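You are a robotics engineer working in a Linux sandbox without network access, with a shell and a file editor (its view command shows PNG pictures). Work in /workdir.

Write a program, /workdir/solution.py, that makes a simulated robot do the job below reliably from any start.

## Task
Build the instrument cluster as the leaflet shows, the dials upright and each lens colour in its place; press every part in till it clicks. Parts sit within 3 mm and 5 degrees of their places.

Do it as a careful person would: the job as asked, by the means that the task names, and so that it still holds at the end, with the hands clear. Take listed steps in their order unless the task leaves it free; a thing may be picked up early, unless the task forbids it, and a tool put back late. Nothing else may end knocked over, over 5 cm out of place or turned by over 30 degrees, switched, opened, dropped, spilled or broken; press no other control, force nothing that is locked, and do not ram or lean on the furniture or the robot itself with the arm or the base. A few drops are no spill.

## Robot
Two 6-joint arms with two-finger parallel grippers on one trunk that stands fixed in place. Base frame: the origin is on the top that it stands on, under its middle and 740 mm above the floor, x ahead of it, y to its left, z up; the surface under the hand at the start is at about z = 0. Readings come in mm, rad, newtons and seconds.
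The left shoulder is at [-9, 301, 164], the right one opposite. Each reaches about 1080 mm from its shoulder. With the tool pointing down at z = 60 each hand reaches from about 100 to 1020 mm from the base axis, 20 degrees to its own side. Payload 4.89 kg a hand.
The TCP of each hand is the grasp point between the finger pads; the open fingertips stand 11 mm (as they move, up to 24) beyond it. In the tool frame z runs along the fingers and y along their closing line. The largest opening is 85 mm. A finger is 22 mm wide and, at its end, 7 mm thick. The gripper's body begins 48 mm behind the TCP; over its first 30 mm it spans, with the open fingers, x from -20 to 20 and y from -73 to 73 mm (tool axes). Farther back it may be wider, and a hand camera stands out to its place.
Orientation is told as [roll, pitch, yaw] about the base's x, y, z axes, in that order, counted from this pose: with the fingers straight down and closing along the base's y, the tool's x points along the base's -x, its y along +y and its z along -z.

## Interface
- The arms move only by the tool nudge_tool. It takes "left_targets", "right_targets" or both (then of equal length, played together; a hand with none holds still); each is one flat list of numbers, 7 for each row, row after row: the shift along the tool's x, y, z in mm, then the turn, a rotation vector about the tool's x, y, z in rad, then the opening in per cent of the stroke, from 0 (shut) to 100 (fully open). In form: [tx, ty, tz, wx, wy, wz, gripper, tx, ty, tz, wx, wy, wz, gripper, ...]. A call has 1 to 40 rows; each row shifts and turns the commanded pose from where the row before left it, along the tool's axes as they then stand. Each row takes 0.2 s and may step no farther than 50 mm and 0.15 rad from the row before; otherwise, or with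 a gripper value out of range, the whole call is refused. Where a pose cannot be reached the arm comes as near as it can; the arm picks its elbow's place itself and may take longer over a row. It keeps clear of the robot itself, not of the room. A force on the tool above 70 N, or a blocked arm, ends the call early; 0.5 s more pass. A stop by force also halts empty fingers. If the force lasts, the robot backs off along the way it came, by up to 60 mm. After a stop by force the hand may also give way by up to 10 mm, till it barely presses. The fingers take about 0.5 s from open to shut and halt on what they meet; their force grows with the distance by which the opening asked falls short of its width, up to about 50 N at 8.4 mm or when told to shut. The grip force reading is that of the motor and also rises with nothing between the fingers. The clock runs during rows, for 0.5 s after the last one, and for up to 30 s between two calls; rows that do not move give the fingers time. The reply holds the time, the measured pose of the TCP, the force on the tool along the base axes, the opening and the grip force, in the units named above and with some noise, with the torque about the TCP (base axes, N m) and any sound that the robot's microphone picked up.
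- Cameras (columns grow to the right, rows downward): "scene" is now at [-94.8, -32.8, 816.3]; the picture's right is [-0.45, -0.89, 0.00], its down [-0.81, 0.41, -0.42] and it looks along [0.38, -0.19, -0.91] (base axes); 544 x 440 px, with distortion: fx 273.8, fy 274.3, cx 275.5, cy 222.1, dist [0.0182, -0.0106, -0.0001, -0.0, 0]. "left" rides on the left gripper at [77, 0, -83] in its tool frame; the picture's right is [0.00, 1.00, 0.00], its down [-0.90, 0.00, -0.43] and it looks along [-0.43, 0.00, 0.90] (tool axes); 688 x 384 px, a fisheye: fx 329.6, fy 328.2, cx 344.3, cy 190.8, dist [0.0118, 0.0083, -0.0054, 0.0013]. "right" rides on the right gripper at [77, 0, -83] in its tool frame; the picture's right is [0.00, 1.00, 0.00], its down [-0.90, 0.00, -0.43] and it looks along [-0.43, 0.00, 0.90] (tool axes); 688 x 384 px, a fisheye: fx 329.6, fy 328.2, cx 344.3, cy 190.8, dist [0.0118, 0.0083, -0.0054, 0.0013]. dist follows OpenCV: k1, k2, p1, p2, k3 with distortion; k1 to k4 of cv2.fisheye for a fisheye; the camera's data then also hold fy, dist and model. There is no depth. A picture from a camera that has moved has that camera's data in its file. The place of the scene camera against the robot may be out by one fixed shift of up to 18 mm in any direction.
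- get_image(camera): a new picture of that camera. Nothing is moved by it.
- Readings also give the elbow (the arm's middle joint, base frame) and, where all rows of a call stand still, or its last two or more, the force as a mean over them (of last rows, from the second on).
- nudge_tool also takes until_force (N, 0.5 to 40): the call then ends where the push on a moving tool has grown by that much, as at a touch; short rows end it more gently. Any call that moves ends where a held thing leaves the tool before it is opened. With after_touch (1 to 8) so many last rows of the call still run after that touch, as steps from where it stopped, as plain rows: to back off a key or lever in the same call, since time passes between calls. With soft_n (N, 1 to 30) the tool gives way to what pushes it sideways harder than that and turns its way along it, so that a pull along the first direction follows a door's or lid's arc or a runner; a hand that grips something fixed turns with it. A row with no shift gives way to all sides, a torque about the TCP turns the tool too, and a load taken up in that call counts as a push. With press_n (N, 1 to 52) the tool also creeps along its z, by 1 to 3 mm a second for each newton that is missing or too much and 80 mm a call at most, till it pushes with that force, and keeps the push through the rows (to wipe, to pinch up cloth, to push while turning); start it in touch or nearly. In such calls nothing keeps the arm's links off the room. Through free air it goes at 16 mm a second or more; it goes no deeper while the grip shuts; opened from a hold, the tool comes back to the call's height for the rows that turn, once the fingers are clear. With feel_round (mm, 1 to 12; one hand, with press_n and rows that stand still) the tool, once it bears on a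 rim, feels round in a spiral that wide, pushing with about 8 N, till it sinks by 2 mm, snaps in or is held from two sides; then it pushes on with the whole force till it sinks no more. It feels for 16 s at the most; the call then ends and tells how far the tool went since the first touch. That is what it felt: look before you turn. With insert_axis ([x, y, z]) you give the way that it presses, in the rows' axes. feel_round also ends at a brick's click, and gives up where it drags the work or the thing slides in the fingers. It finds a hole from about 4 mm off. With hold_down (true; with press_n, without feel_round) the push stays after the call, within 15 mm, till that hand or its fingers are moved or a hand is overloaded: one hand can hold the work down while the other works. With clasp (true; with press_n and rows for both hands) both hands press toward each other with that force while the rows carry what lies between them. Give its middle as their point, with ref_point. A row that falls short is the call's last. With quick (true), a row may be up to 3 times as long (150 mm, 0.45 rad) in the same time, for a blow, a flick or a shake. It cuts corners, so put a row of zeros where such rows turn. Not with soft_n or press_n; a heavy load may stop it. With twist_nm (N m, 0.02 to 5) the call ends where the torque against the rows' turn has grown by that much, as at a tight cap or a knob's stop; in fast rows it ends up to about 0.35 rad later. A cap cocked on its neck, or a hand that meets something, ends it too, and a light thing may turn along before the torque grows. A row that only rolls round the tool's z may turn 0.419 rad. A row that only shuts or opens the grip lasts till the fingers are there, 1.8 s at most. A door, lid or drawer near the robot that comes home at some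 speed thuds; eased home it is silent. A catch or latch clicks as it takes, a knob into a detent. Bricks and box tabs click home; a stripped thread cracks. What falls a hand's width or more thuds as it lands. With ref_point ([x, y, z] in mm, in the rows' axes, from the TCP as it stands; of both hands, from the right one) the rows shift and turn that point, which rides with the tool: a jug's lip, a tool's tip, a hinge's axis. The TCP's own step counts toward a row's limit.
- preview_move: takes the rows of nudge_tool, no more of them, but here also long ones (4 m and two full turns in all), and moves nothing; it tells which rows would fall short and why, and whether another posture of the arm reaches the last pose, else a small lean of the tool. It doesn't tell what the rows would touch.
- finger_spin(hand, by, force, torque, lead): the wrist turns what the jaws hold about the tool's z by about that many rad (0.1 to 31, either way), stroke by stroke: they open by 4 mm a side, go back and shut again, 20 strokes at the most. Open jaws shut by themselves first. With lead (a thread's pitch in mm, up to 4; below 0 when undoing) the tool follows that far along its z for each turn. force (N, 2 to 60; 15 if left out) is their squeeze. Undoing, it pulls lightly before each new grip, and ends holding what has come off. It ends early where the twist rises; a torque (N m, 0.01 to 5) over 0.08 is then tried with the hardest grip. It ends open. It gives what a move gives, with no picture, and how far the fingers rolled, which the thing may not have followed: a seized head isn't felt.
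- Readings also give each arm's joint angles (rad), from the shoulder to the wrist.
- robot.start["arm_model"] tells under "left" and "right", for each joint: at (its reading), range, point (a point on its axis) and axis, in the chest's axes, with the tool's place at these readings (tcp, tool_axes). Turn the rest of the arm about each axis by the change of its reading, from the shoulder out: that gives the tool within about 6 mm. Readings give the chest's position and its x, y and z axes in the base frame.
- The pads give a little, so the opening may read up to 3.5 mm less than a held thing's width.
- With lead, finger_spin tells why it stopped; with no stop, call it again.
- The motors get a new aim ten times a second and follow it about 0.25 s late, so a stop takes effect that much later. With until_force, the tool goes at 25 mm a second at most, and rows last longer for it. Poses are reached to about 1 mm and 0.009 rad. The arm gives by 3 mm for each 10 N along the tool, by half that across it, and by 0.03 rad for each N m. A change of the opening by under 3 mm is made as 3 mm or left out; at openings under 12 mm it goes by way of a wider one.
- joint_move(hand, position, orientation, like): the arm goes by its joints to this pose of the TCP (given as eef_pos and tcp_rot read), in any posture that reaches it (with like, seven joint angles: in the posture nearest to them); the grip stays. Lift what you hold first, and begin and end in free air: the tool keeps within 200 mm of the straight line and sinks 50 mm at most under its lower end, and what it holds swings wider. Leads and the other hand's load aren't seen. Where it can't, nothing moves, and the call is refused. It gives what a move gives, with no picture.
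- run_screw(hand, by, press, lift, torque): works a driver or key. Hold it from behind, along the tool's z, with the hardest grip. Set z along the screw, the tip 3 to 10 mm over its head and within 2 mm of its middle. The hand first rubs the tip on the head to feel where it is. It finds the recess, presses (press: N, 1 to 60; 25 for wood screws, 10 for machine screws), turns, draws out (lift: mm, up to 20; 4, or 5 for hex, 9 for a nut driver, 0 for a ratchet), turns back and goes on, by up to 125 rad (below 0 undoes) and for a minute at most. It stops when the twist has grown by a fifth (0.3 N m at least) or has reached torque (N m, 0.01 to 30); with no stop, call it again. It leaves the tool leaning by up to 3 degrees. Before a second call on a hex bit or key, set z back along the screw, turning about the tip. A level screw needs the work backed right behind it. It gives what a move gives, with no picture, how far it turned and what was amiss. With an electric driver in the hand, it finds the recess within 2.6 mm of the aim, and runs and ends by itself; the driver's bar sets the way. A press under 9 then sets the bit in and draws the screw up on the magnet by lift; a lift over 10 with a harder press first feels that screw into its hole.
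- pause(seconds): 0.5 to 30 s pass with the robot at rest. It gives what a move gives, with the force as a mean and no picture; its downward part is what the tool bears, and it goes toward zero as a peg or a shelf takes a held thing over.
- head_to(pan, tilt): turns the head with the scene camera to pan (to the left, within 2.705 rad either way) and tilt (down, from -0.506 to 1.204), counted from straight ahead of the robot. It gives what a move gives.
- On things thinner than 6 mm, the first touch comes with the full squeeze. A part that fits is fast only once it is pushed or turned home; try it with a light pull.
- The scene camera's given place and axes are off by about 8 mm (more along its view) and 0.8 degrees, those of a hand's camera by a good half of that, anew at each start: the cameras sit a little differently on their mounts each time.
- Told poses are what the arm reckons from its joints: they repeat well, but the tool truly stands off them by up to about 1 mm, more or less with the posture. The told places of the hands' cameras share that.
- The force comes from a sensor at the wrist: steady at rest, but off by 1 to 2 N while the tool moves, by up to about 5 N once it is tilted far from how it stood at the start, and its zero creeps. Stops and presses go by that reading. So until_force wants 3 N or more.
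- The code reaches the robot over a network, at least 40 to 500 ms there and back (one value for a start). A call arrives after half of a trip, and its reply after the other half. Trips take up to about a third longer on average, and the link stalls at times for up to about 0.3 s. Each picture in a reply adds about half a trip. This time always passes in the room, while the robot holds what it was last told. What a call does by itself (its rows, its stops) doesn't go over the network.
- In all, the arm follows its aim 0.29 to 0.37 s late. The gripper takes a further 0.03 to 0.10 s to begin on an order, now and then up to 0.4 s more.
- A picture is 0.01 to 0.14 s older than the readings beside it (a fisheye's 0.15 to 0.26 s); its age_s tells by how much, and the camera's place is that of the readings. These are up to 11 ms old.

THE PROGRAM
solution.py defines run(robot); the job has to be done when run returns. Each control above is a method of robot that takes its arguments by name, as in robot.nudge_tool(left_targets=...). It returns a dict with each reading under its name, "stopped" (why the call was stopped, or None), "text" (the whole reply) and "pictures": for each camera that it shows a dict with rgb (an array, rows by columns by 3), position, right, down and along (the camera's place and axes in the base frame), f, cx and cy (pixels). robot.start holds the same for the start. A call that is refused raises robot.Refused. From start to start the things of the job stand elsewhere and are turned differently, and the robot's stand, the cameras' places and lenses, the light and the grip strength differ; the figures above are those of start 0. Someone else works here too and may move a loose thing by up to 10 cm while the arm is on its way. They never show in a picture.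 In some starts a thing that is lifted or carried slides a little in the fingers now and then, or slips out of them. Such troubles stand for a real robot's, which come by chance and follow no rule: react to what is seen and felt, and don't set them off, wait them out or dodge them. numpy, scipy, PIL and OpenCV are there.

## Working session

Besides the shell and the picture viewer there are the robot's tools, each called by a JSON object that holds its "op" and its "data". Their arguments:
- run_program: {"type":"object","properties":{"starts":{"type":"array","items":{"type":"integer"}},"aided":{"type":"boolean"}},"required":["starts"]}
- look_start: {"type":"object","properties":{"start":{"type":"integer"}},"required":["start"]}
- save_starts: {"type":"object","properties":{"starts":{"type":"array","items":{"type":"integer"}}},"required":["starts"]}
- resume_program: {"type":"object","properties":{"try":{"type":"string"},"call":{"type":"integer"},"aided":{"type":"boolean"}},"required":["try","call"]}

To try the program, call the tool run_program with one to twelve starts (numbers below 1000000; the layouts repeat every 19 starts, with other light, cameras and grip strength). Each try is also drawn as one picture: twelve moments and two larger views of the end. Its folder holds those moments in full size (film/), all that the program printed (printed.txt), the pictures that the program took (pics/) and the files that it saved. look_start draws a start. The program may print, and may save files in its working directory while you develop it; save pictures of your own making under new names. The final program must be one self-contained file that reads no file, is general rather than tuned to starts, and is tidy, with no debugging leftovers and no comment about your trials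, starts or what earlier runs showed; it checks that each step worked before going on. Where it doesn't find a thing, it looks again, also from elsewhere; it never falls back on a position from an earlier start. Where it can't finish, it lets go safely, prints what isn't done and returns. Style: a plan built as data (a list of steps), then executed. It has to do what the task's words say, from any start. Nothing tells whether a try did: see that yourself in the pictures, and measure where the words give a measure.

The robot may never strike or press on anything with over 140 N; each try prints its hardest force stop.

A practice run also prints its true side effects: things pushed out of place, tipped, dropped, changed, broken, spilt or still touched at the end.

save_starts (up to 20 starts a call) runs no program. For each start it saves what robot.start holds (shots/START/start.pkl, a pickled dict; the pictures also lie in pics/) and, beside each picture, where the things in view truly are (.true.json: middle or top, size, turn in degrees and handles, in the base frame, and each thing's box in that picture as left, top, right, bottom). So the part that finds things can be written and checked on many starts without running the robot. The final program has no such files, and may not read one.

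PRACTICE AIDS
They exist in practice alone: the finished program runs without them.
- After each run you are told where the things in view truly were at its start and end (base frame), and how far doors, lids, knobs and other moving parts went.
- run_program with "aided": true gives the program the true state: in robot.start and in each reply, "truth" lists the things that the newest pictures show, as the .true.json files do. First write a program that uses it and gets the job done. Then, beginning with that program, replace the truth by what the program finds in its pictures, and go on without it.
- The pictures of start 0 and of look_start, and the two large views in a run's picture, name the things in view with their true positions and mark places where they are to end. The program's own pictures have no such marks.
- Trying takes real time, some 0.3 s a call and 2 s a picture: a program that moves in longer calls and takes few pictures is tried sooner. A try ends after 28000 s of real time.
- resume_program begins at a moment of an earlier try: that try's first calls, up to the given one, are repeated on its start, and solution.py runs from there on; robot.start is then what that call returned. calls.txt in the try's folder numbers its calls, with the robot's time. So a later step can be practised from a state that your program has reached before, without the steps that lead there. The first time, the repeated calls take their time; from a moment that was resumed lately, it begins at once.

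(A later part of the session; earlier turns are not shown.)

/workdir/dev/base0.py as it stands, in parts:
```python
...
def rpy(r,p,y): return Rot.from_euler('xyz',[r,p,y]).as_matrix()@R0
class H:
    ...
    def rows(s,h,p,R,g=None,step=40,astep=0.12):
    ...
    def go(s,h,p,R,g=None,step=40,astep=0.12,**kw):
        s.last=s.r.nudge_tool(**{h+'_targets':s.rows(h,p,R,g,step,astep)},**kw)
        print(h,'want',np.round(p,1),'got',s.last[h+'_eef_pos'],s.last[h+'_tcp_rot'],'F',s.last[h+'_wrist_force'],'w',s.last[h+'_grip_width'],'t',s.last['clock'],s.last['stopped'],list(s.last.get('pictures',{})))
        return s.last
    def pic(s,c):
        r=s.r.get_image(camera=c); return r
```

{"op": "run_program", "data": {"starts": [12], "aided": true}}

```text
start 12: the program ran to its end; ended at 25 s after 25 calls; force stops 0; side effects: none; picture: runs/003_start12/film.png
truly, at the start (base frame, mm): warning bulb middle [418.0, -280.0, 6.0], turned 51.0 degrees; warning bulb middle [367.0, -298.0, 6.0], turned 165.0 degrees; warning bulb middle [310.0, -22.0, 6.0], turned -65.0 degrees; warning bulb middle [206.0, -249.0, 6.0], turned -153.0 degrees; warning bulb middle [429.0, -94.0, 6.0], turned 19.0 degrees; speedometer middle [106.0, 25.0, 13.0], turned 146.0 degrees; fuel gauge middle [67.0, -290.0, 13.0], turned -77.0 degrees; cluster cover middle [223.0, -416.0, 20.0], turned -92.0 degrees; large bezel middle [243.0, -47.0, 7.0], turned -73.0 degrees; small bezel middle [376.0, 107.0, 7.0], turned 109.0 degrees; orange lens middle [418.0, -51.0, 8.0], turned -120.0 degrees; green lens middle [365.0, -198.0, 8.0], turned -30.0 degrees; blue lens middle [341.0, -372.0, 8.0], turned -98.0 degrees; red lens middle [235.0, -303.0, 8.0], turned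 -91.0 degrees; orange lens middle [379.0, -415.0, 8.0], turned -42.0 degrees; leaflet middle [580.0, -223.0, 133.0], turned -89.0 degrees
truly, at the end (base frame, mm): warning bulb middle [418.0, -280.0, 6.0], turned 51.0 degrees; warning bulb middle [367.0, -298.0, 6.0], turned 165.0 degrees; warning bulb middle [310.0, -22.0, 6.0], turned -65.0 degrees; warning bulb middle [206.0, -249.0, 6.0], turned -153.0 degrees; warning bulb middle [429.0, -94.0, 6.0], turned 19.0 degrees; speedometer middle [106.0, 25.0, 13.0], turned 146.0 degrees; cluster cover middle [223.0, -416.0, 20.0], turned -92.0 degrees; large bezel middle [243.0, -47.0, 7.0], turned -73.0 degrees; small bezel middle [376.0, 107.0, 7.0], turned 109.0 degrees; orange lens middle [418.0, -51.0, 8.0], turned -120.0 degrees; green lens middle [365.0, -198.0, 8.0], turned -30.0 degrees; blue lens middle [341.0, -372.0, 8.0], turned -98.0 degrees; red lens middle [235.0, -303.0, 8.0], turned -91.0 degrees; orange lens middle [379.0, -415.0, 8.0], turned -42.0 degrees; leaflet middle [580.0, -223.0, 133.0], turned -89.0 degrees; footrest washer middle [348.0, 245.0, 12.0], turned -90.0 degrees
/workdir/runs/003_start12 ['.link', 'solution.py', 'printed.txt', 'pics']
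left want [400 150 330] got [399.3, 149.9, 329.6] [-0.003, 0.0, 0.002] F [0.5, -0.7, -0.2] w 85.1 t 2.0 None []
clock: 2.0
left_eef_pos: [399.3, 149.9, 329.6]
left_tcp_rot: [-0.003, 0.0, 0.002]
left_wrist_force: [0.5, -0.7, -0.2]
left_ft_torque: [0.1, 0.05, 0.01]
left_grip_width: 85.1
left_finger_force: 0.0
left_joint angles: [0.356, -0.188, 0.0, 1.785, 1.597, 1.567, 0.358]
left_elbow: [-17.2, 440.8, 580.9]
right_eef_pos: [472.6, -623.5, 246.5]
right_tcp_rot: [0.0, -0.002, 0.0]
right_wrist_force: [0.0, 0.1, 0.1]
right_ft_torque: [-0.02, 0.01, -0.01]
right_grip_width: 85.1
right_finger_force: 0.1
right_joint angles: [-0.754, -0.094, 0.0, 1.92, 1.827, 1.571, -0.754]
right_elbow: [36.0, -388.1, 586.9]
left joints allow a turn about the tool's z of: [3.316, -2.618]
chest position: [-0.0, -0.0, 164.1]
chest axes: [[1.0, 0.0001, 0.0], [-0.0001, 1.0, 0.0], [0.0, 0.0, 1.0]]
head pan, tilt: [-0.501, 1.143]
right want [ 420 -220  330] got [419.8, -219.8, 330.2] [-0.003, -0.002, 0.0] F [0.4, 0.1, 1.0] w 85.1 t 5.0 None []
taken dict_keys(['stopped', 'text', 'taken', 'truth', 'pictures'])
right want [ 470 -220  230] got [469.4, -219.3, 229.5] [0.003, -0.597, -0.003] F [0.6, 0.2, -0.3] w 85.1 t 7.0 None []
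right want [ 500 -330  240] got [500.2, -330.5, 240.1] [0.004, -0.602, 0.002] F [1.1, -0.1, -0.1] w 85.1 t 8.6 None []
right want [ 460 -330  130] got [460.3, -330.6, 130.4] [-0.007, -0.6, -0.001] F [1.1, -0.4, 0.2] w 85.1 t 10.2 None []
right want [ 500 -220  240] got [499.9, -219.7, 239.7] [0.0, -0.602, 0.002] F [0.8, -0.2, -0.9] w 85.1 t 12.2 None []
right want [ 460 -220  130] got [459.1, -220.2, 130.3] [0.005, -0.595, -0.002] F [1.6, 0.1, 0.0] w 85.1 t 13.8 None []
right want [ 500 -110  240] got [500.2, -110.1, 239.6] [-0.005, -0.599, 0.0] F [0.9, 0.0, -1.2] w 85.1 t 15.8 None []
right want [ 460 -110  130] got [459.5, -109.9, 129.8] [0.005, -0.604, -0.003] F [1.8, 0.1, -0.6] w 85.1 t 17.4 None []
right want [ 400 -220  200] got [400.8, -220.0, 199.9] [0.0, 0.0, 0.005] F [0.2, 0.7, 0.4] w 85.1 t 19.6 None []
right want [ 330 -220  200] got [330.2, -219.6, 201.2] [0.0, 0.44, 0.0] F [0.1, -0.3, 0.4] w 85.1 t 21.2 None []
right want [ 330 -220  100] got [329.4, -219.7, 99.6] [0.0, 0.445, 0.0] F [-0.4, -0.3, 1.0] w 85.1 t 23.0 None []
right want [ 330 -220  100] got [330.1, -220.1, 100.3] [0.0, -0.003, -0.002] F [1.1, 0.1, 0.9] w 85.1 t 24.8 None []
```

```bash
cd /workdir/runs/003_start12; ls . pics film; cat calls.txt | head -30; python3 -c "
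import cv2,glob,numpy as np
f=sorted(glob.glob('pics/*right.png'));print(f)
ims=[cv2.imread(x)[::-1,::-1] for x in f]
ims=ims[1:9] if '000' in f[0] else ims[:8]
cv2.imwrite('/workdir/pics/a.png',np.vstack([np.hstack(ims[i:i+2]) for i in range(0,8,2)]))
"
```

```text
.:
calls.txt
film
film.png
pics
printed.txt
solution.py

film:
00_0s.png
01_5s.png
02_5s.png
03_10s.png
04_10s.png
05_16s.png
06_16s.png
07_21s.png
08_21s.png
09_25s.png
10_25s.png
11_25s.png

pics:
000_left.json
000_left.png
000_right.json
000_right.png
000_scene.json
000_scene.png
003_right.json
003_right.png
006_right.json
006_right.png
008_right.json
008_right.png
011_right.json
011_right.png
013_right.json
013_right.png
015_right.json
015_right.png
018_right.json
018_right.png
020_right.json
020_right.png
024_right.json
024_right.png
026_right.json
026_right.png
028_right.json
028_right.png
029_scene.json
029_scene.png
1 2.0 s nudge_tool
2 5.0 s nudge_tool
3 5.1 s get_image
4 7.0 s nudge_tool
5 7.1 s get_image
6 8.6 s nudge_tool
7 8.8 s get_image
8 10.2 s nudge_tool
9 10.3 s get_image
10 12.2 s nudge_tool
11 12.3 s get_image
12 13.8 s nudge_tool
13 13.9 s get_image
14 15.8 s nudge_tool
15 15.9 s get_image
16 17.4 s nudge_tool
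17 17.5 s get_image
18 19.6 s nudge_tool
19 21.2 s nudge_tool
20 21.3 s get_image
21 23.0 s nudge_tool
22 23.1 s get_image
23 24.8 s nudge_tool
24 24.9 s get_image
25 25.2 s get_image
['pics/000_right.png', 'pics/003_right.png', 'pics/006_right.png', 'pics/008_right.png', 'pics/011_right.png', 'pics/013_right.png', 'pics/015_right.png', 'pics/018_right.png', 'pics/020_right.png', 'pics/024_right.png', 'pics/026_right.png', 'pics/028_right.png']
```

View /workdir/pics/a.png

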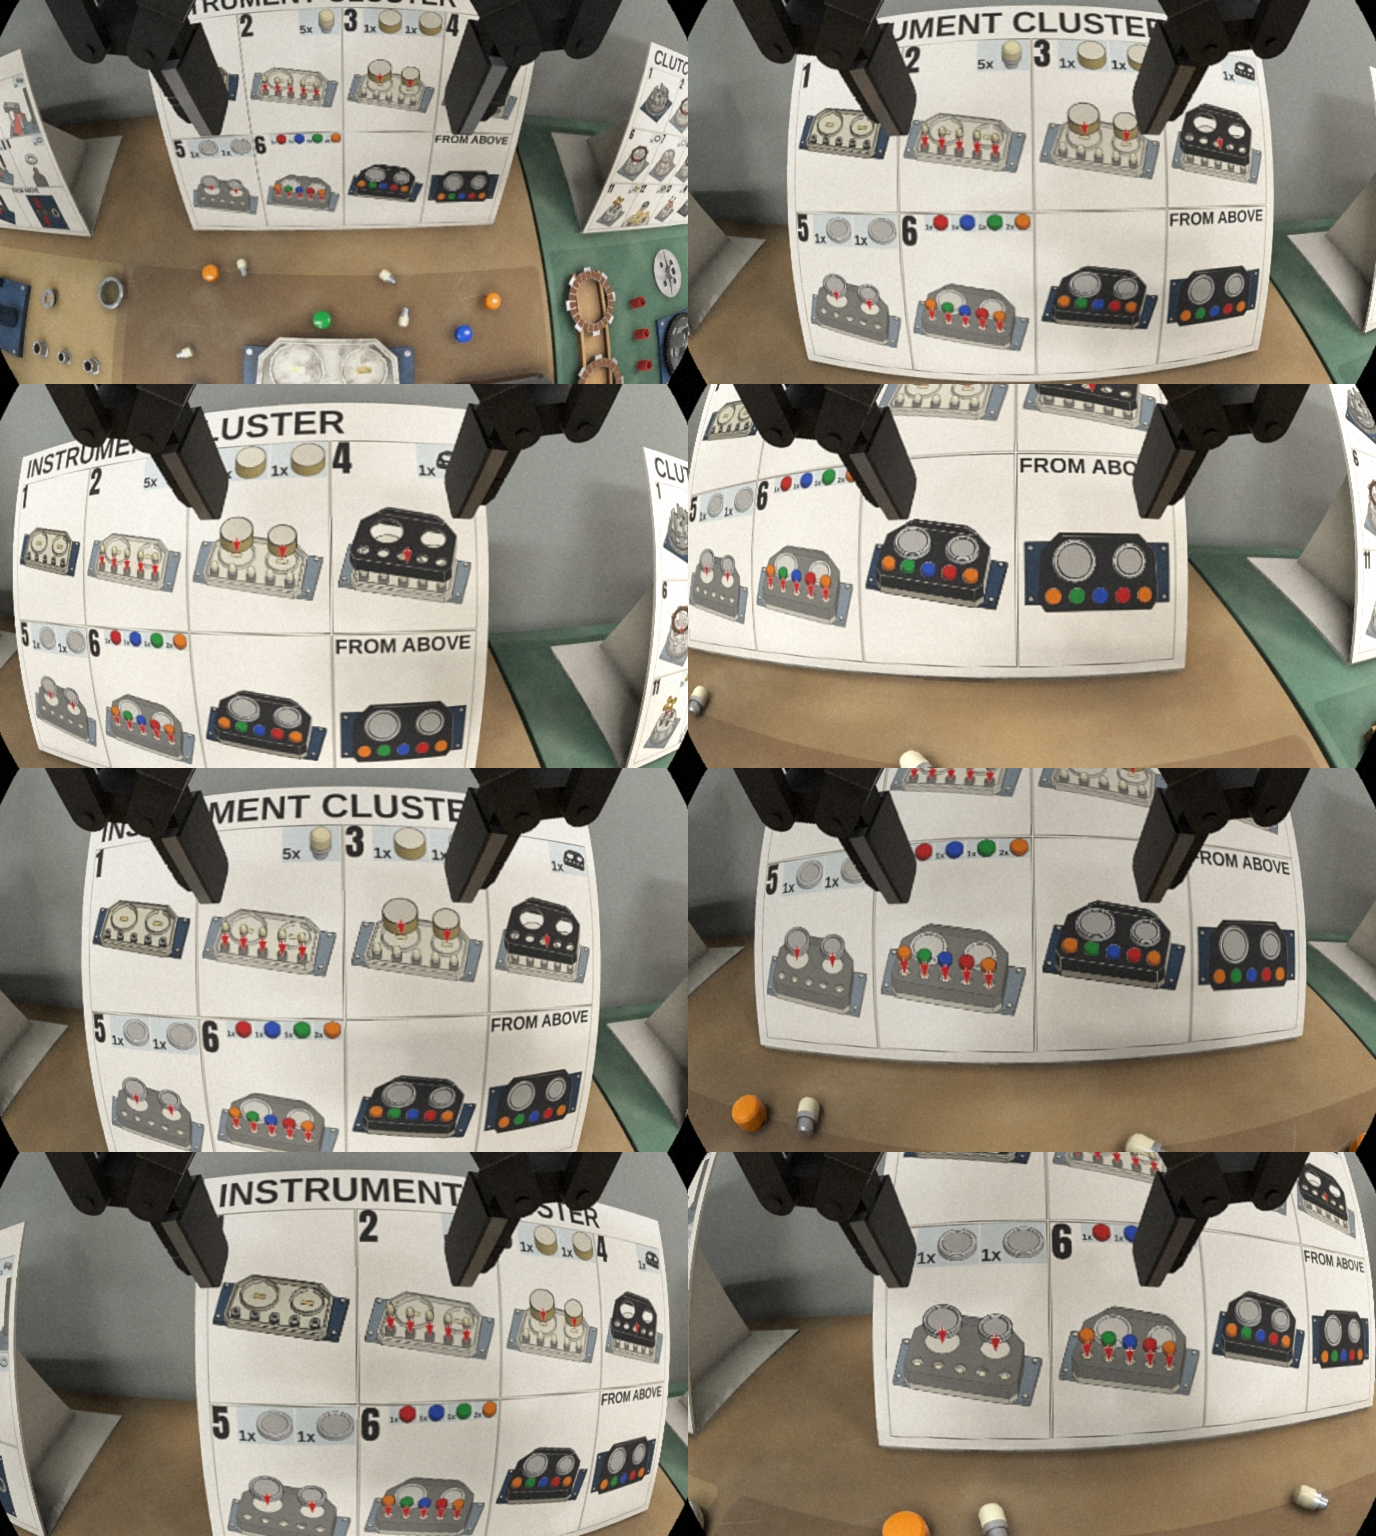

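View /workdir/runs/003_start12/film.png

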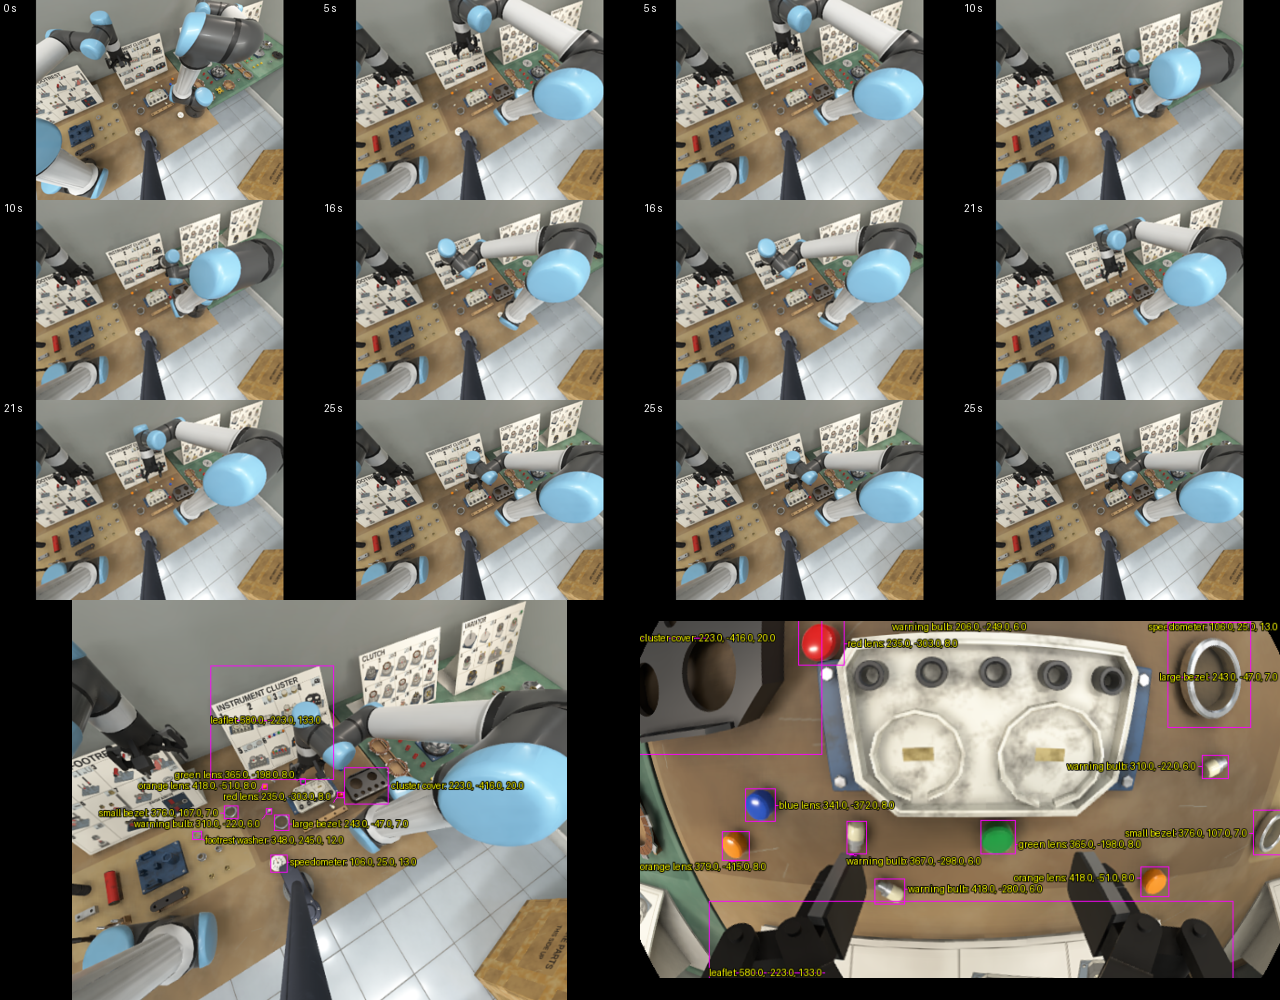

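```bash
cd /workdir/runs/003_start12; python3 -c "
import cv2,glob,numpy as np,pickle
ims=[cv2.resize(cv2.imread(f'pics/{n}_right.png')[::-1,::-1],None,fx=2,fy=2,interpolation=cv2.INTER_CUBIC) for n in ('024','026')]
cv2.imwrite('/workdir/pics/a.png',np.vstack(ims))
out=[]
for s in range(19):
    d=pickle.load(open(f'/workdir/shots/{s}/start.pkl','rb'))
    out.append(d['pictures']['left']['rgb'][::-1,::-1,::-1][150:384,250:688])
out.append(out[0]*0)
cv2.imwrite('/workdir/pics/b.png',np.vstack([np.hstack(out[i:i+4]) for i in range(0,20,4)]))
"
```

```text
(no output)
```

View /workdir/pics/a.png

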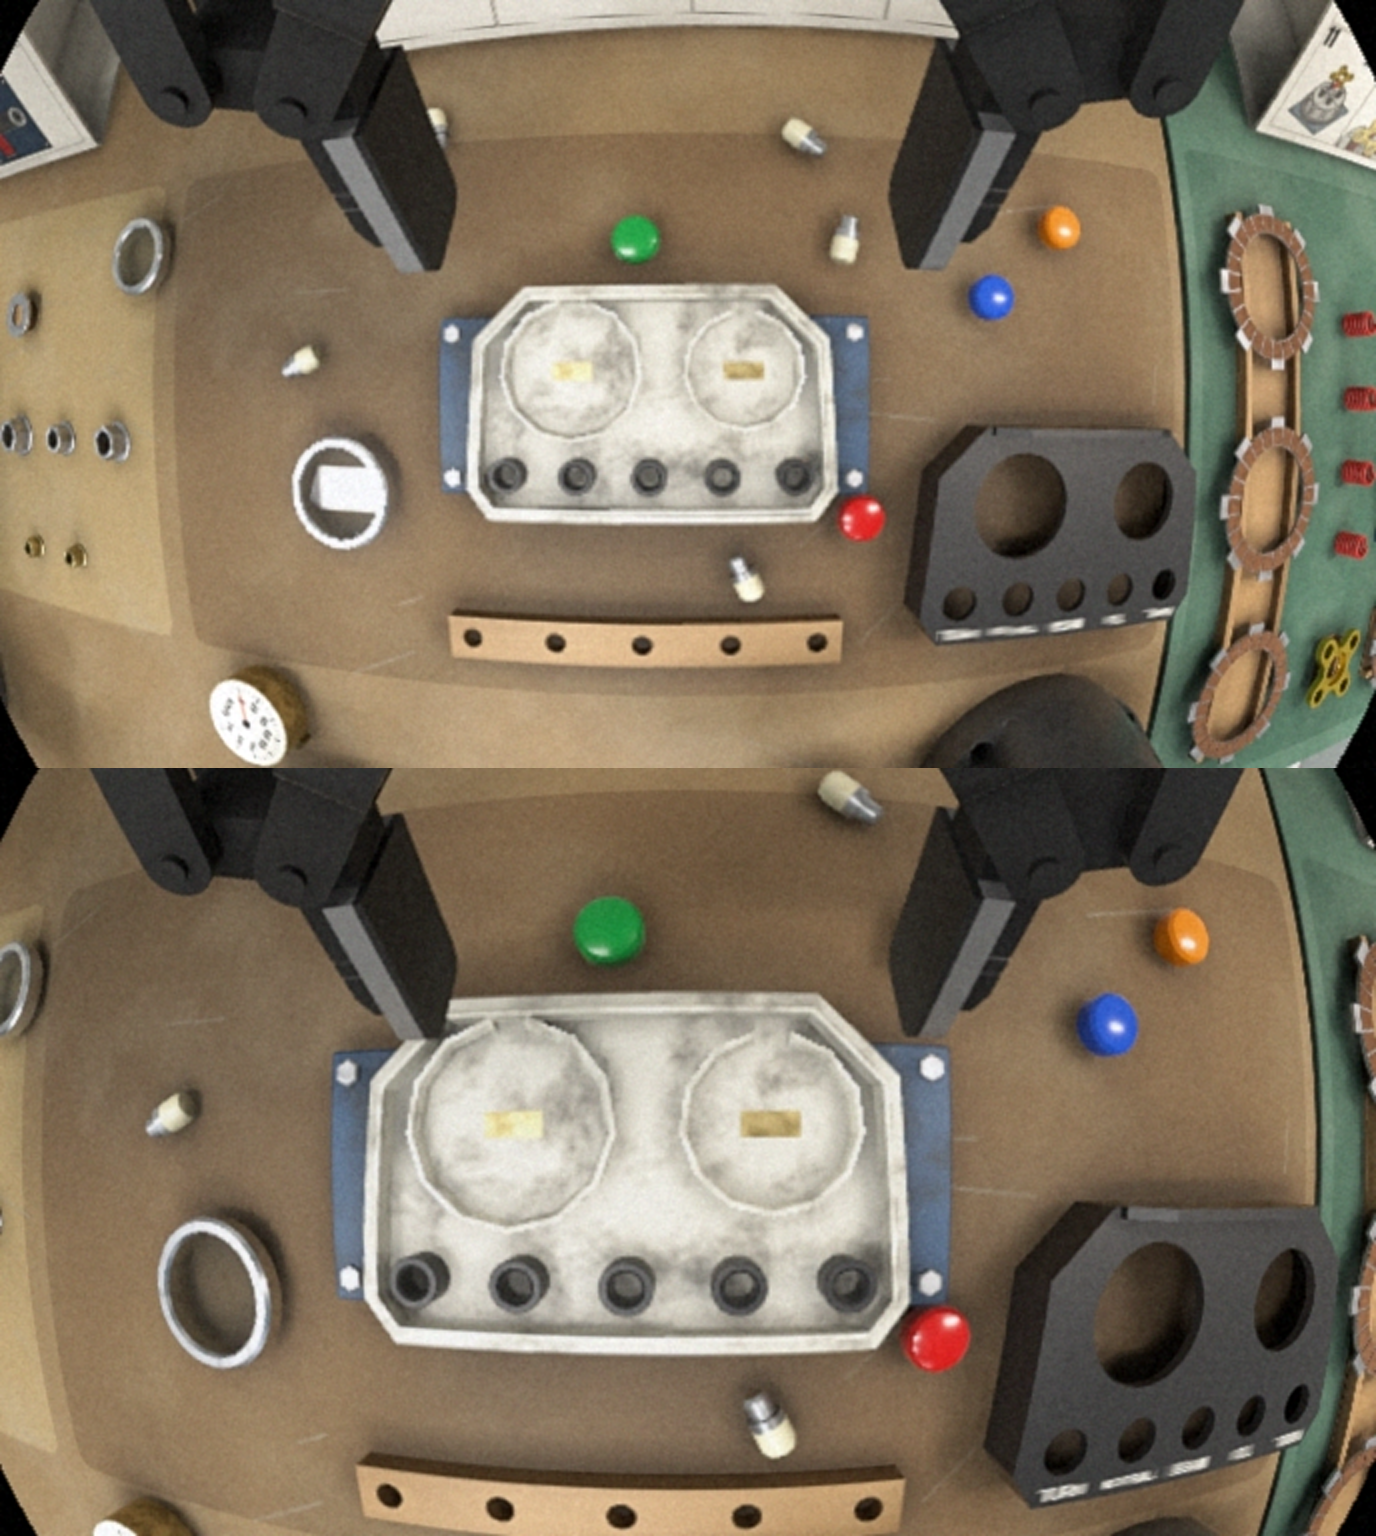

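View /workdir/pics/b.png

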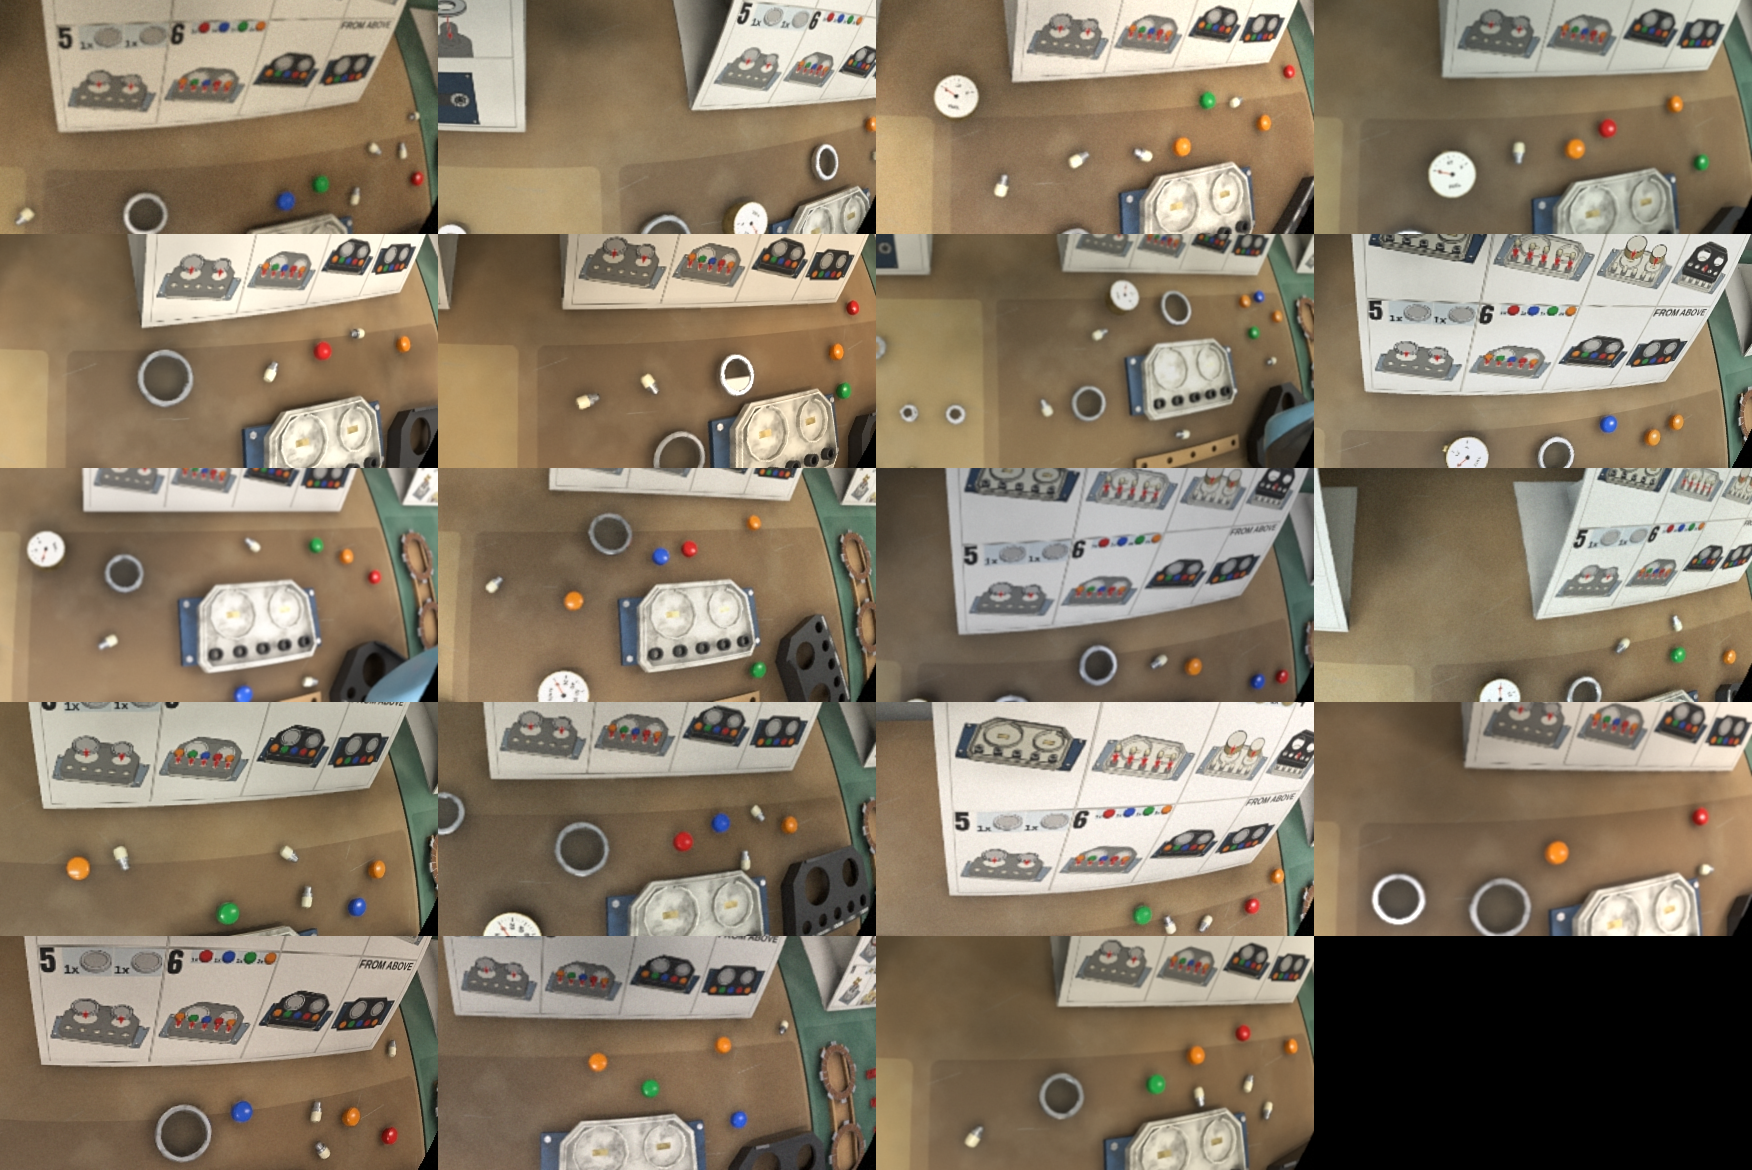

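```bash
cd /workdir && cat dev/base0.py - > solution.py <<'EOF'
def look(h,hand,target,dist,yaw,pitch):
    R=Rot.from_euler('z',yaw).as_matrix()@rpy(0,pitch,0)
    cam=np.array(target)-R@np.array([-0.43,0,0.903])*dist
    p=cam-R@np.array([77,0,-83.])
    h.go(hand,p,R); return h.pic(hand)
def run(robot):
    h=H(robot)
    h.go('left',[400,250,330],rpy(0,0,0))
    h.go('right',[400,-300,330],rpy(0,0,0))
    h.go('right',[330,-250,200],rpy(0,0,0))
    for p in ([223,-416,60],[107,-567,60],[250,-420,60],[280,-420,60],[67,-290,30],[106,25,30],[50,86,30]):
        r=robot.preview_move(right_targets=h.rows('right',p,rpy(0,0,0),step=50))
        print(p,{k:v for k,v in r.items() if k not in('truth','text')},'\n',r['text'])
    T=[290,-205,10]
    for yaw,pitch,d in ((0,0.44,200),(0,0,200),(0,-0.3,200),(0.8,0.2,190),(1.57,0.2,200),(1.57,-0.3,200),(0,0.2,260),(-0.8,0.2,190),(-1.57,0.2,200),(-1.57,-0.3,220)):
        look(h,'right',T,d,yaw,pitch)
    h.go('right',[330,-250,200],rpy(0,0,0))
    h.go('right',[400,-450,300],rpy(0,0,0))
    h.go('right',[300,-800,330],rpy(0,0,0))
    h.go('left',[330,-100,250],rpy(0,0,-1.2))
    for p in ([223,-416,60],[107,-567,60],[67,-290,30],[106,25,30],[50,86,30],[450,-400,30]):
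        r=robot.preview_move(left_targets=h.rows('left',p,rpy(0,0,-1.2),step=50))
        print(p,r['text'])
    look(h,'left',[243,-47,7],150,-1.2,-0.4)
    look(h,'left',[243,-47,7],150,-1.2,0.4)
    h.go('left',[280,-200,200],rpy(0,0,-1.57))
    look(h,'left',[223,-416,30],220,-1.57,-0.5)
    look(h,'left',[223,-416,30],220,-1.57,0.1)
    h.go('left',[200,-200,200],rpy(0,0,-1.57))
    look(h,'left',[67,-290,20],160,-1.57,-0.4)
    look(h,'left',[67,-290,20],160,-1.57,0.1)
    h.go('left',[250,-100,200],rpy(0,0,-1.57))
    h.go('left',[250,0,200],rpy(0,0,-2.8))
    look(h,'left',[106,25,20],160,-3.14,-0.4)
    h.pic('scene')
EOF
```

```text
(no output)
```

{"op": "run_program", "data": {"starts": [12]}}

```text
start 12: the program ran to its end; ended at 65 s after 59 calls; force stops 0; side effects: none; picture: runs/004_start12/film.png
truly, at the start (base frame, mm): warning bulb middle [418.0, -280.0, 6.0], turned 51.0 degrees; warning bulb middle [367.0, -298.0, 6.0], turned 165.0 degrees; warning bulb middle [310.0, -22.0, 6.0], turned -65.0 degrees; warning bulb middle [206.0, -249.0, 6.0], turned -153.0 degrees; warning bulb middle [429.0, -94.0, 6.0], turned 19.0 degrees; speedometer middle [106.0, 25.0, 13.0], turned 146.0 degrees; fuel gauge middle [67.0, -290.0, 13.0], turned -77.0 degrees; cluster cover middle [223.0, -416.0, 20.0], turned -92.0 degrees; large bezel middle [243.0, -47.0, 7.0], turned -73.0 degrees; small bezel middle [376.0, 107.0, 7.0], turned 109.0 degrees; orange lens middle [418.0, -51.0, 8.0], turned -120.0 degrees; green lens middle [365.0, -198.0, 8.0], turned -30.0 degrees; blue lens middle [341.0, -372.0, 8.0], turned -98.0 degrees; red lens middle [235.0, -303.0, 8.0], turned -91.0 degrees; orange lens middle [379.0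, -415.0, 8.0], turned -42.0 degrees; leaflet middle [580.0, -223.0, 133.0], turned -89.0 degrees
truly, at the end (base frame, mm): warning bulb middle [418.0, -280.0, 6.0], turned 51.0 degrees; warning bulb middle [367.0, -298.0, 6.0], turned 165.0 degrees; warning bulb middle [310.0, -22.0, 6.0], turned -65.0 degrees; warning bulb middle [429.0, -94.0, 6.0], turned 19.0 degrees; speedometer middle [106.0, 25.0, 13.0], turned 146.0 degrees; fuel gauge middle [67.0, -290.0, 13.0], turned -77.0 degrees; cluster cover middle [223.0, -416.0, 20.0], turned -92.0 degrees; large bezel middle [243.0, -47.0, 7.0], turned -73.0 degrees; small bezel middle [376.0, 107.0, 7.0], turned 109.0 degrees; orange lens middle [418.0, -51.0, 8.0], turned -120.0 degrees; green lens middle [365.0, -198.0, 8.0], turned -30.0 degrees; blue lens middle [341.0, -372.0, 8.0], turned -98.0 degrees; red lens middle [235.0, -303.0, 8.0], turned -91.0 degrees; orange lens middle [379.0, -415.0, 8.0], turned -42.0 degrees; clamp nut middle [183.0, 190.0, 6.0], turned -90.0 degrees; footrest nut middle [263.0, 135.0, 7.0], turned -90.0 degrees
, -100.1, 248.3] [0.007, 0.004, -1.204] F [0.7, 0.5, -0.2] w 85.1 t 42.2 None []
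[223, -416, 60] left hand would fall short: row 4, 5, 6, 7, 8 (row 4: the arm would meet the other arm; short by 6.0 mm and 0.0 rad; no clear posture reaches the last pose from here)
[107, -567, 60] left hand would fall short: row 4, 5, 6, 7, 8, 9, 10, 11, 12 (row 4: the arm would meet the other arm; short by 6.0 mm and 0.0 rad; no clear posture reaches the last pose from here)
[67, -290, 30] left hand would fall short: row 8 (row 8: the arm would meet the other arm; short by 26.0 mm and 0.0 rad; no clear posture reaches the last pose from here; it does with the tool turned by [-0.087, 0.244, 0.0] rad about the base axes)
[106, 25, 30] left hand would fall short: row 7 (row 7: the arm would meet the robot's body; short by 5.0 mm and 0.0 rad; no clear posture reaches the last pose from here; it does with the tool turned by [-0.192, 0.489, 0.0] rad about the base axes)
[50, 86, 30] left hand would fall short: row 8, 9 (row 8: the arm would meet the robot's body; short by 6.0 mm and 0.0 rad; another posture of the arm reaches the last pose)
[450, -400, 30] every row is in reach
left want [239.8 -38.7  60.2] got [239.0, -38.8, 59.9] [0.0, -0.405, -1.201] F [1.4, -0.8, 0.2] w 85.1 t 44.9 None []
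left want [254.6 -76.8  50.4] got [254.6, -77.0, 51.2] [-0.005, 0.401, -1.199] F [0.0, 0.8, 0.9] w 85.1 t 47.4 None []
left want [ 280 -200  200] got [280.1, -200.3, 199.6] [0.002, 0.0, -1.569] F [-0.2, 0.4, -0.7] w 85.1 t 49.4 None []
left want [ 222.9 -345.1  123.1] got [248.5, -278.7, 157.8] [0.002, -0.265, -1.569] F [0.8, -0.1, -0.4] w 85.1 t 50.9 None []
left want [ 223.  -410.   146.8] got [248.7, -278.3, 157.9] [-0.002, -0.269, -1.569] F [1.0, 0.0, -0.6] w 85.1 t 52.1 None []
left want [ 200 -200  200] got [200.8, -199.9, 199.3] [0.002, -0.005, -1.576] F [0.6, -0.9, -0.1] w 85.1 t 53.8 None []
left want [  67.  -273.6   79.8] got [67.2, -273.0, 80.6] [-0.004, -0.393, -1.564] F [0.9, -0.7, -0.2] w 85.1 t 55.5 None []
left want [  67.  -304.3   80.4] got [66.7, -290.2, 80.2] [0.002, -0.138, -1.566] F [0.3, -0.6, 0.0] w 85.1 t 57.4 None []
left want [ 250 -100  200] got [250.7, -100.7, 200.2] [-0.005, -0.004, -1.571] F [0.5, -0.9, -0.4] w 85.1 t 59.9 None []
left want [250   0 200] got [249.7, 0.3, 200.4] [0.002, 0.003, -2.797] F [0.0, -0.5, -0.1] w 85.1 t 63.0 None []
left want [122.4  25.   79.8] got [122.6, 26.3, 79.8] [-0.005, -0.403, 3.142] F [0.4, 0.0, -0.3] w 85.1 t 64.8 None []
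```

```bash
cd /workdir/runs/004_start12; head -45 printed.txt | cut -c1-420; python3 -c "
import cv2,glob,numpy as np
f=sorted(glob.glob('pics/*left.png'))[1:];print(f)
ims=[cv2.imread(x)[::-1,::-1] for x in f]
ims=[ims[i] for i in (0,1,2,4,5,6)]
cv2.imwrite('/workdir/pics/a.png',np.vstack([np.hstack(ims[i:i+2]) for i in range(0,6,2)]))
f=sorted(glob.glob('pics/*right.png'))[1:];print(f)
ims=[cv2.imread(x)[::-1,::-1] for x in f]
ims=[ims[i] for i in (1,2,4,5,8,9)]
cv2.imwrite('/workdir/pics/b.png',np.vstack([np.hstack(ims[i:i+2]) for i in range(0,6,2)]))
"
```

```text
left want [400 250 330] got [399.6, 249.9, 330.9] [-0.003, 0.0, 0.002] F [0.6, -1.2, -0.2] w 85.1 t 2.6 None []
right want [ 400 -300  330] got [399.5, -300.7, 329.8] [-0.003, -0.002, 0.0] F [-0.1, -0.4, 0.4] w 85.1 t 5.2 None []
right want [ 330 -250  200] got [329.7, -249.5, 200.2] [-0.002, -0.002, 0.0] F [0.3, -0.4, 0.5] w 85.1 t 6.8 None []
[223, -416, 60] {'stopped': None, 'right hand would fall short': "row 4, 5 (row 4: the arm would meet the robot's body; short by 39.0 mm and 0.0 rad; no clear posture reaches the last pose from here; it does with the tool turned by [0.0, 0.262, 0.0] rad about the base axes)", 'pictures': {}} 
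 right hand would fall short: row 4, 5 (row 4: the arm would meet the robot's body; short by 39.0 mm and 0.0 rad; no clear posture reaches the last pose from here; it does with the tool turned by [0.0, 0.262, 0.0] rad about the base axes)
[107, -567, 60] {'stopped': None, 'right hand would fall short': "row 4, 5, 6, 7, 8, 9 (row 4: the arm would meet the robot's body; short by 15.0 mm and 0.0 rad; no clear posture reaches the last pose from here; it does with the tool turned by [0.524, 0.0, 0.0] rad about the base axes)", 'pictures': {}} 
 right hand would fall short: row 4, 5, 6, 7, 8, 9 (row 4: the arm would meet the robot's body; short by 15.0 mm and 0.0 rad; no clear posture reaches the last pose from here; it does with the tool turned by [0.524, 0.0, 0.0] rad about the base axes)
[250, -420, 60] {'stopped': None, 'right hand would fall short': "row 4, 5 (row 4: the arm would meet the robot's body; short by 6.0 mm and 0.0 rad; no clear posture reaches the last pose from here; it does with the tool turned by [-0.192, 0.192, 0.0] rad about the base axes)", 'pictures': {}} 
 right hand would fall short: row 4, 5 (row 4: the arm would meet the robot's body; short by 6.0 mm and 0.0 rad; no clear posture reaches the last pose from here; it does with the tool turned by [-0.192, 0.192, 0.0] rad about the base axes)
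[280, -420, 60] {'stopped': None, 'every row is in reach': '', 'pictures': {}} 
 every row is in reach
[67, -290, 30] {'stopped': None, 'right hand would fall short': "row 4, 5, 6, 7 (row 4: the arm would meet the robot's body; short by 34.0 mm and 0.0 rad; no clear posture reaches the last pose from here)", 'pictures': {}} 
 right hand would fall short: row 4, 5, 6, 7 (row 4: the arm would meet the robot's body; short by 34.0 mm and 0.0 rad; no clear posture reaches the last pose from here)
[106, 25, 30] {'stopped': None, 'every row is in reach': '', 'pictures': {}} 
 every row is in reach
[50, 86, 30] {'stopped': None, 'right hand would fall short': "row 10 (row 10: the arm would meet the robot's body; short by 10.0 mm and 0.0 rad; no clear posture reaches the last pose from here; it does with the tool turned by [-0.367, 0.367, 0.0] rad about the base axes)", 'pictures': {}} 
 right hand would fall short: row 10 (row 10: the arm would meet the robot's body; short by 10.0 mm and 0.0 rad; no clear posture reaches the last pose from here; it does with the tool turned by [-0.367, 0.367, 0.0] rad about the base axes)
right want [ 323.4 -205.   102.1] got [323.8, -204.6, 102.2] [0.002, 0.449, 0.002] F [-0.3, -1.0, 1.5] w 85.1 t 9.2 None []
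right want [ 281.  -205.   107.6] got [280.5, -205.2, 107.5] [0.004, -0.004, 0.0] F [0.7, -0.9, 0.2] w 85.1 t 11.0 None []
right want [ 252.6 -205.   100.6] got [252.9, -205.1, 100.9] [0.0, -0.302, 0.002] F [1.5, 0.4, 0.2] w 85.1 t 12.6 None []
right want [ 299.1 -195.7   97.7] got [298.5, -195.5, 97.5] [0.0, 0.204, 0.798] F [-0.1, 0.3, 0.8] w 85.1 t 15.2 None []
right want [ 290.  -194.4  107.4] got [290.8, -195.0, 107.4] [0.001, 0.202, 1.567] F [0.9, -0.2, 0.0] w 85.1 t 17.6 None []
right want [ 290.  -242.4  100.6] got [290.0, -241.8, 100.1] [-0.005, -0.303, 1.576] F [0.2, 0.3, 0.6] w 85.1 t 19.6 None []
right want [ 286.  -205.   165.7] got [285.5, -204.7, 165.7] [-0.005, 0.203, -0.002] F [0.1, -0.2, 0.6] w 85.1 t 23.6 None []
right want [ 299.1 -214.3   97.7] got [299.6, -214.4, 97.9] [0.005, 0.202, -0.796] F [0.1, -0.1, 0.7] w 85.1 t 26.0 None []
right want [ 290.  -215.6  107.4] got [290.2, -215.0, 107.6] [0.002, 0.201, -1.572] F [0.2, 0.0, -0.1] w 85.1 t 28.5 None []
right want [ 290.  -154.   115.3] got [289.4, -154.3, 115.0] [-0.003, -0.304, -1.567] F [-0.7, -0.2, 0.0] w 85.1 t 30.5 None []
right want [ 330 -250  200] got [329.7, -250.1, 200.0] [0.0, -0.002, -0.004] F [-0.4, 0.1, -0.2] w 85.1 t 34.3 None []
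right want [ 400 -450  300] got [400.4, -450.9, 299.2] [0.002, -0.002, -0.004] F [-0.3, 0.9, 0.3] w 85.1 t 36.3 None []
right want [ 300 -800  330] got [301.8, -799.6, 330.6] [0.001, 0.002, 0.004] F [0.8, -0.4, 0.7] w 85.1 t 39.1 None []
left want [ 330 -100  250] got [329.3, -100.1, 248.3] [0.007, 0.004, -1.204] F [0.7, 0.5, -0.2] w 85.1 t 42.2 None []
[223, -416, 60] left hand would fall short: row 4, 5, 6, 7, 8 (row 4: the arm would meet the other arm; short by 6.0 mm and 0.0 rad; no clear posture reaches the last pose from here)
[107, -567, 60] left hand would fall short: row 4, 5, 6, 7, 8, 9, 10, 11, 12 (row 4: the arm would meet the other arm; short by 6.0 mm and 0.0 rad; no clear posture reaches the last pose from here)
[67, -290, 30] left hand would fall short: row 8 (row 8: the arm would meet the other arm; short by 26.0 mm and 0.0 rad; no clear posture reaches the last pose from here; it does with the tool turned by [-0.087, 0.244, 0.0] rad about the base axes)
[106, 25, 30] left hand would fall short: row 7 (row 7: the arm would meet the robot's body; short by 5.0 mm and 0.0 rad; no clear posture reaches the last pose from here; it does with the tool turned by [-0.192, 0.489, 0.0] rad about the base axes)
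[50, 86, 30] left hand would fall short: row 8, 9 (row 8: the arm would meet the robot's body; short by 6.0 mm and 0.0 rad; another posture of the arm reaches the last pose)
[450, -400, 30] every row is in reach
left want [239.8 -38.7  60.2] got [239.0, -38.8, 59.9] [0.0, -0.405, -1.201] F [1.4, -0.8, 0.2] w 85.1 t 44.9 None []
left want [254.6 -76.8  50.4] got [254.6, -77.0, 51.2] [-0.005, 0.401, -1.199] F [0.0, 0.8, 0.9] w 85.1 t 47.4 None []
left want [ 280 -200  200] got [280.1, -200.3, 199.6] [0.002, 0.0, -1.569] F [-0.2, 0.4, -0.7] w 85.1 t 49.4 None []
left want [ 222.9 -345.1  123.1] got [248.5, -278.7, 157.8] [0.002, -0.265, -1.569] F [0.8, -0.1, -0.4] w 85.1 t 50.9 None []
left want [ 223.  -410.   146.8] got [248.7, -278.3, 157.9] [-0.002, -0.269, -1.569] F [1.0, 0.0, -0.6] w 85.1 t 52.1 None []
left want [ 200 -200  200] got [200.8, -199.9, 199.3] [0.002, -0.005, -1.576] F [0.6, -0.9, -0.1] w 85.1 t 53.8 None []
left want [  67.  -273.6   79.8] got [67.2, -273.0, 80.6] [-0.004, -0.393, -1.564] F [0.9, -0.7, -0.2] w 85.1 t 55.5 None []
left want [  67.  -304.3   80.4] got [66.7, -290.2, 80.2] [0.002, -0.138, -1.566] F [0.3, -0.6, 0.0] w 85.1 t 57.4 None []
['pics/049_left.png', 'pics/052_left.png', 'pics/055_left.png', 'pics/057_left.png', 'pics/061_left.png', 'pics/063_left.png', 'pics/068_left.png']
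['pics/013_right.png', 'pics/016_right.png', 'pics/018_right.png', 'pics/020_right.png', 'pics/023_right.png', 'pics/025_right.png', 'pics/028_right.png', 'pics/030_right.png', 'pics/032_right.png', 'pics/035_right.png']
```

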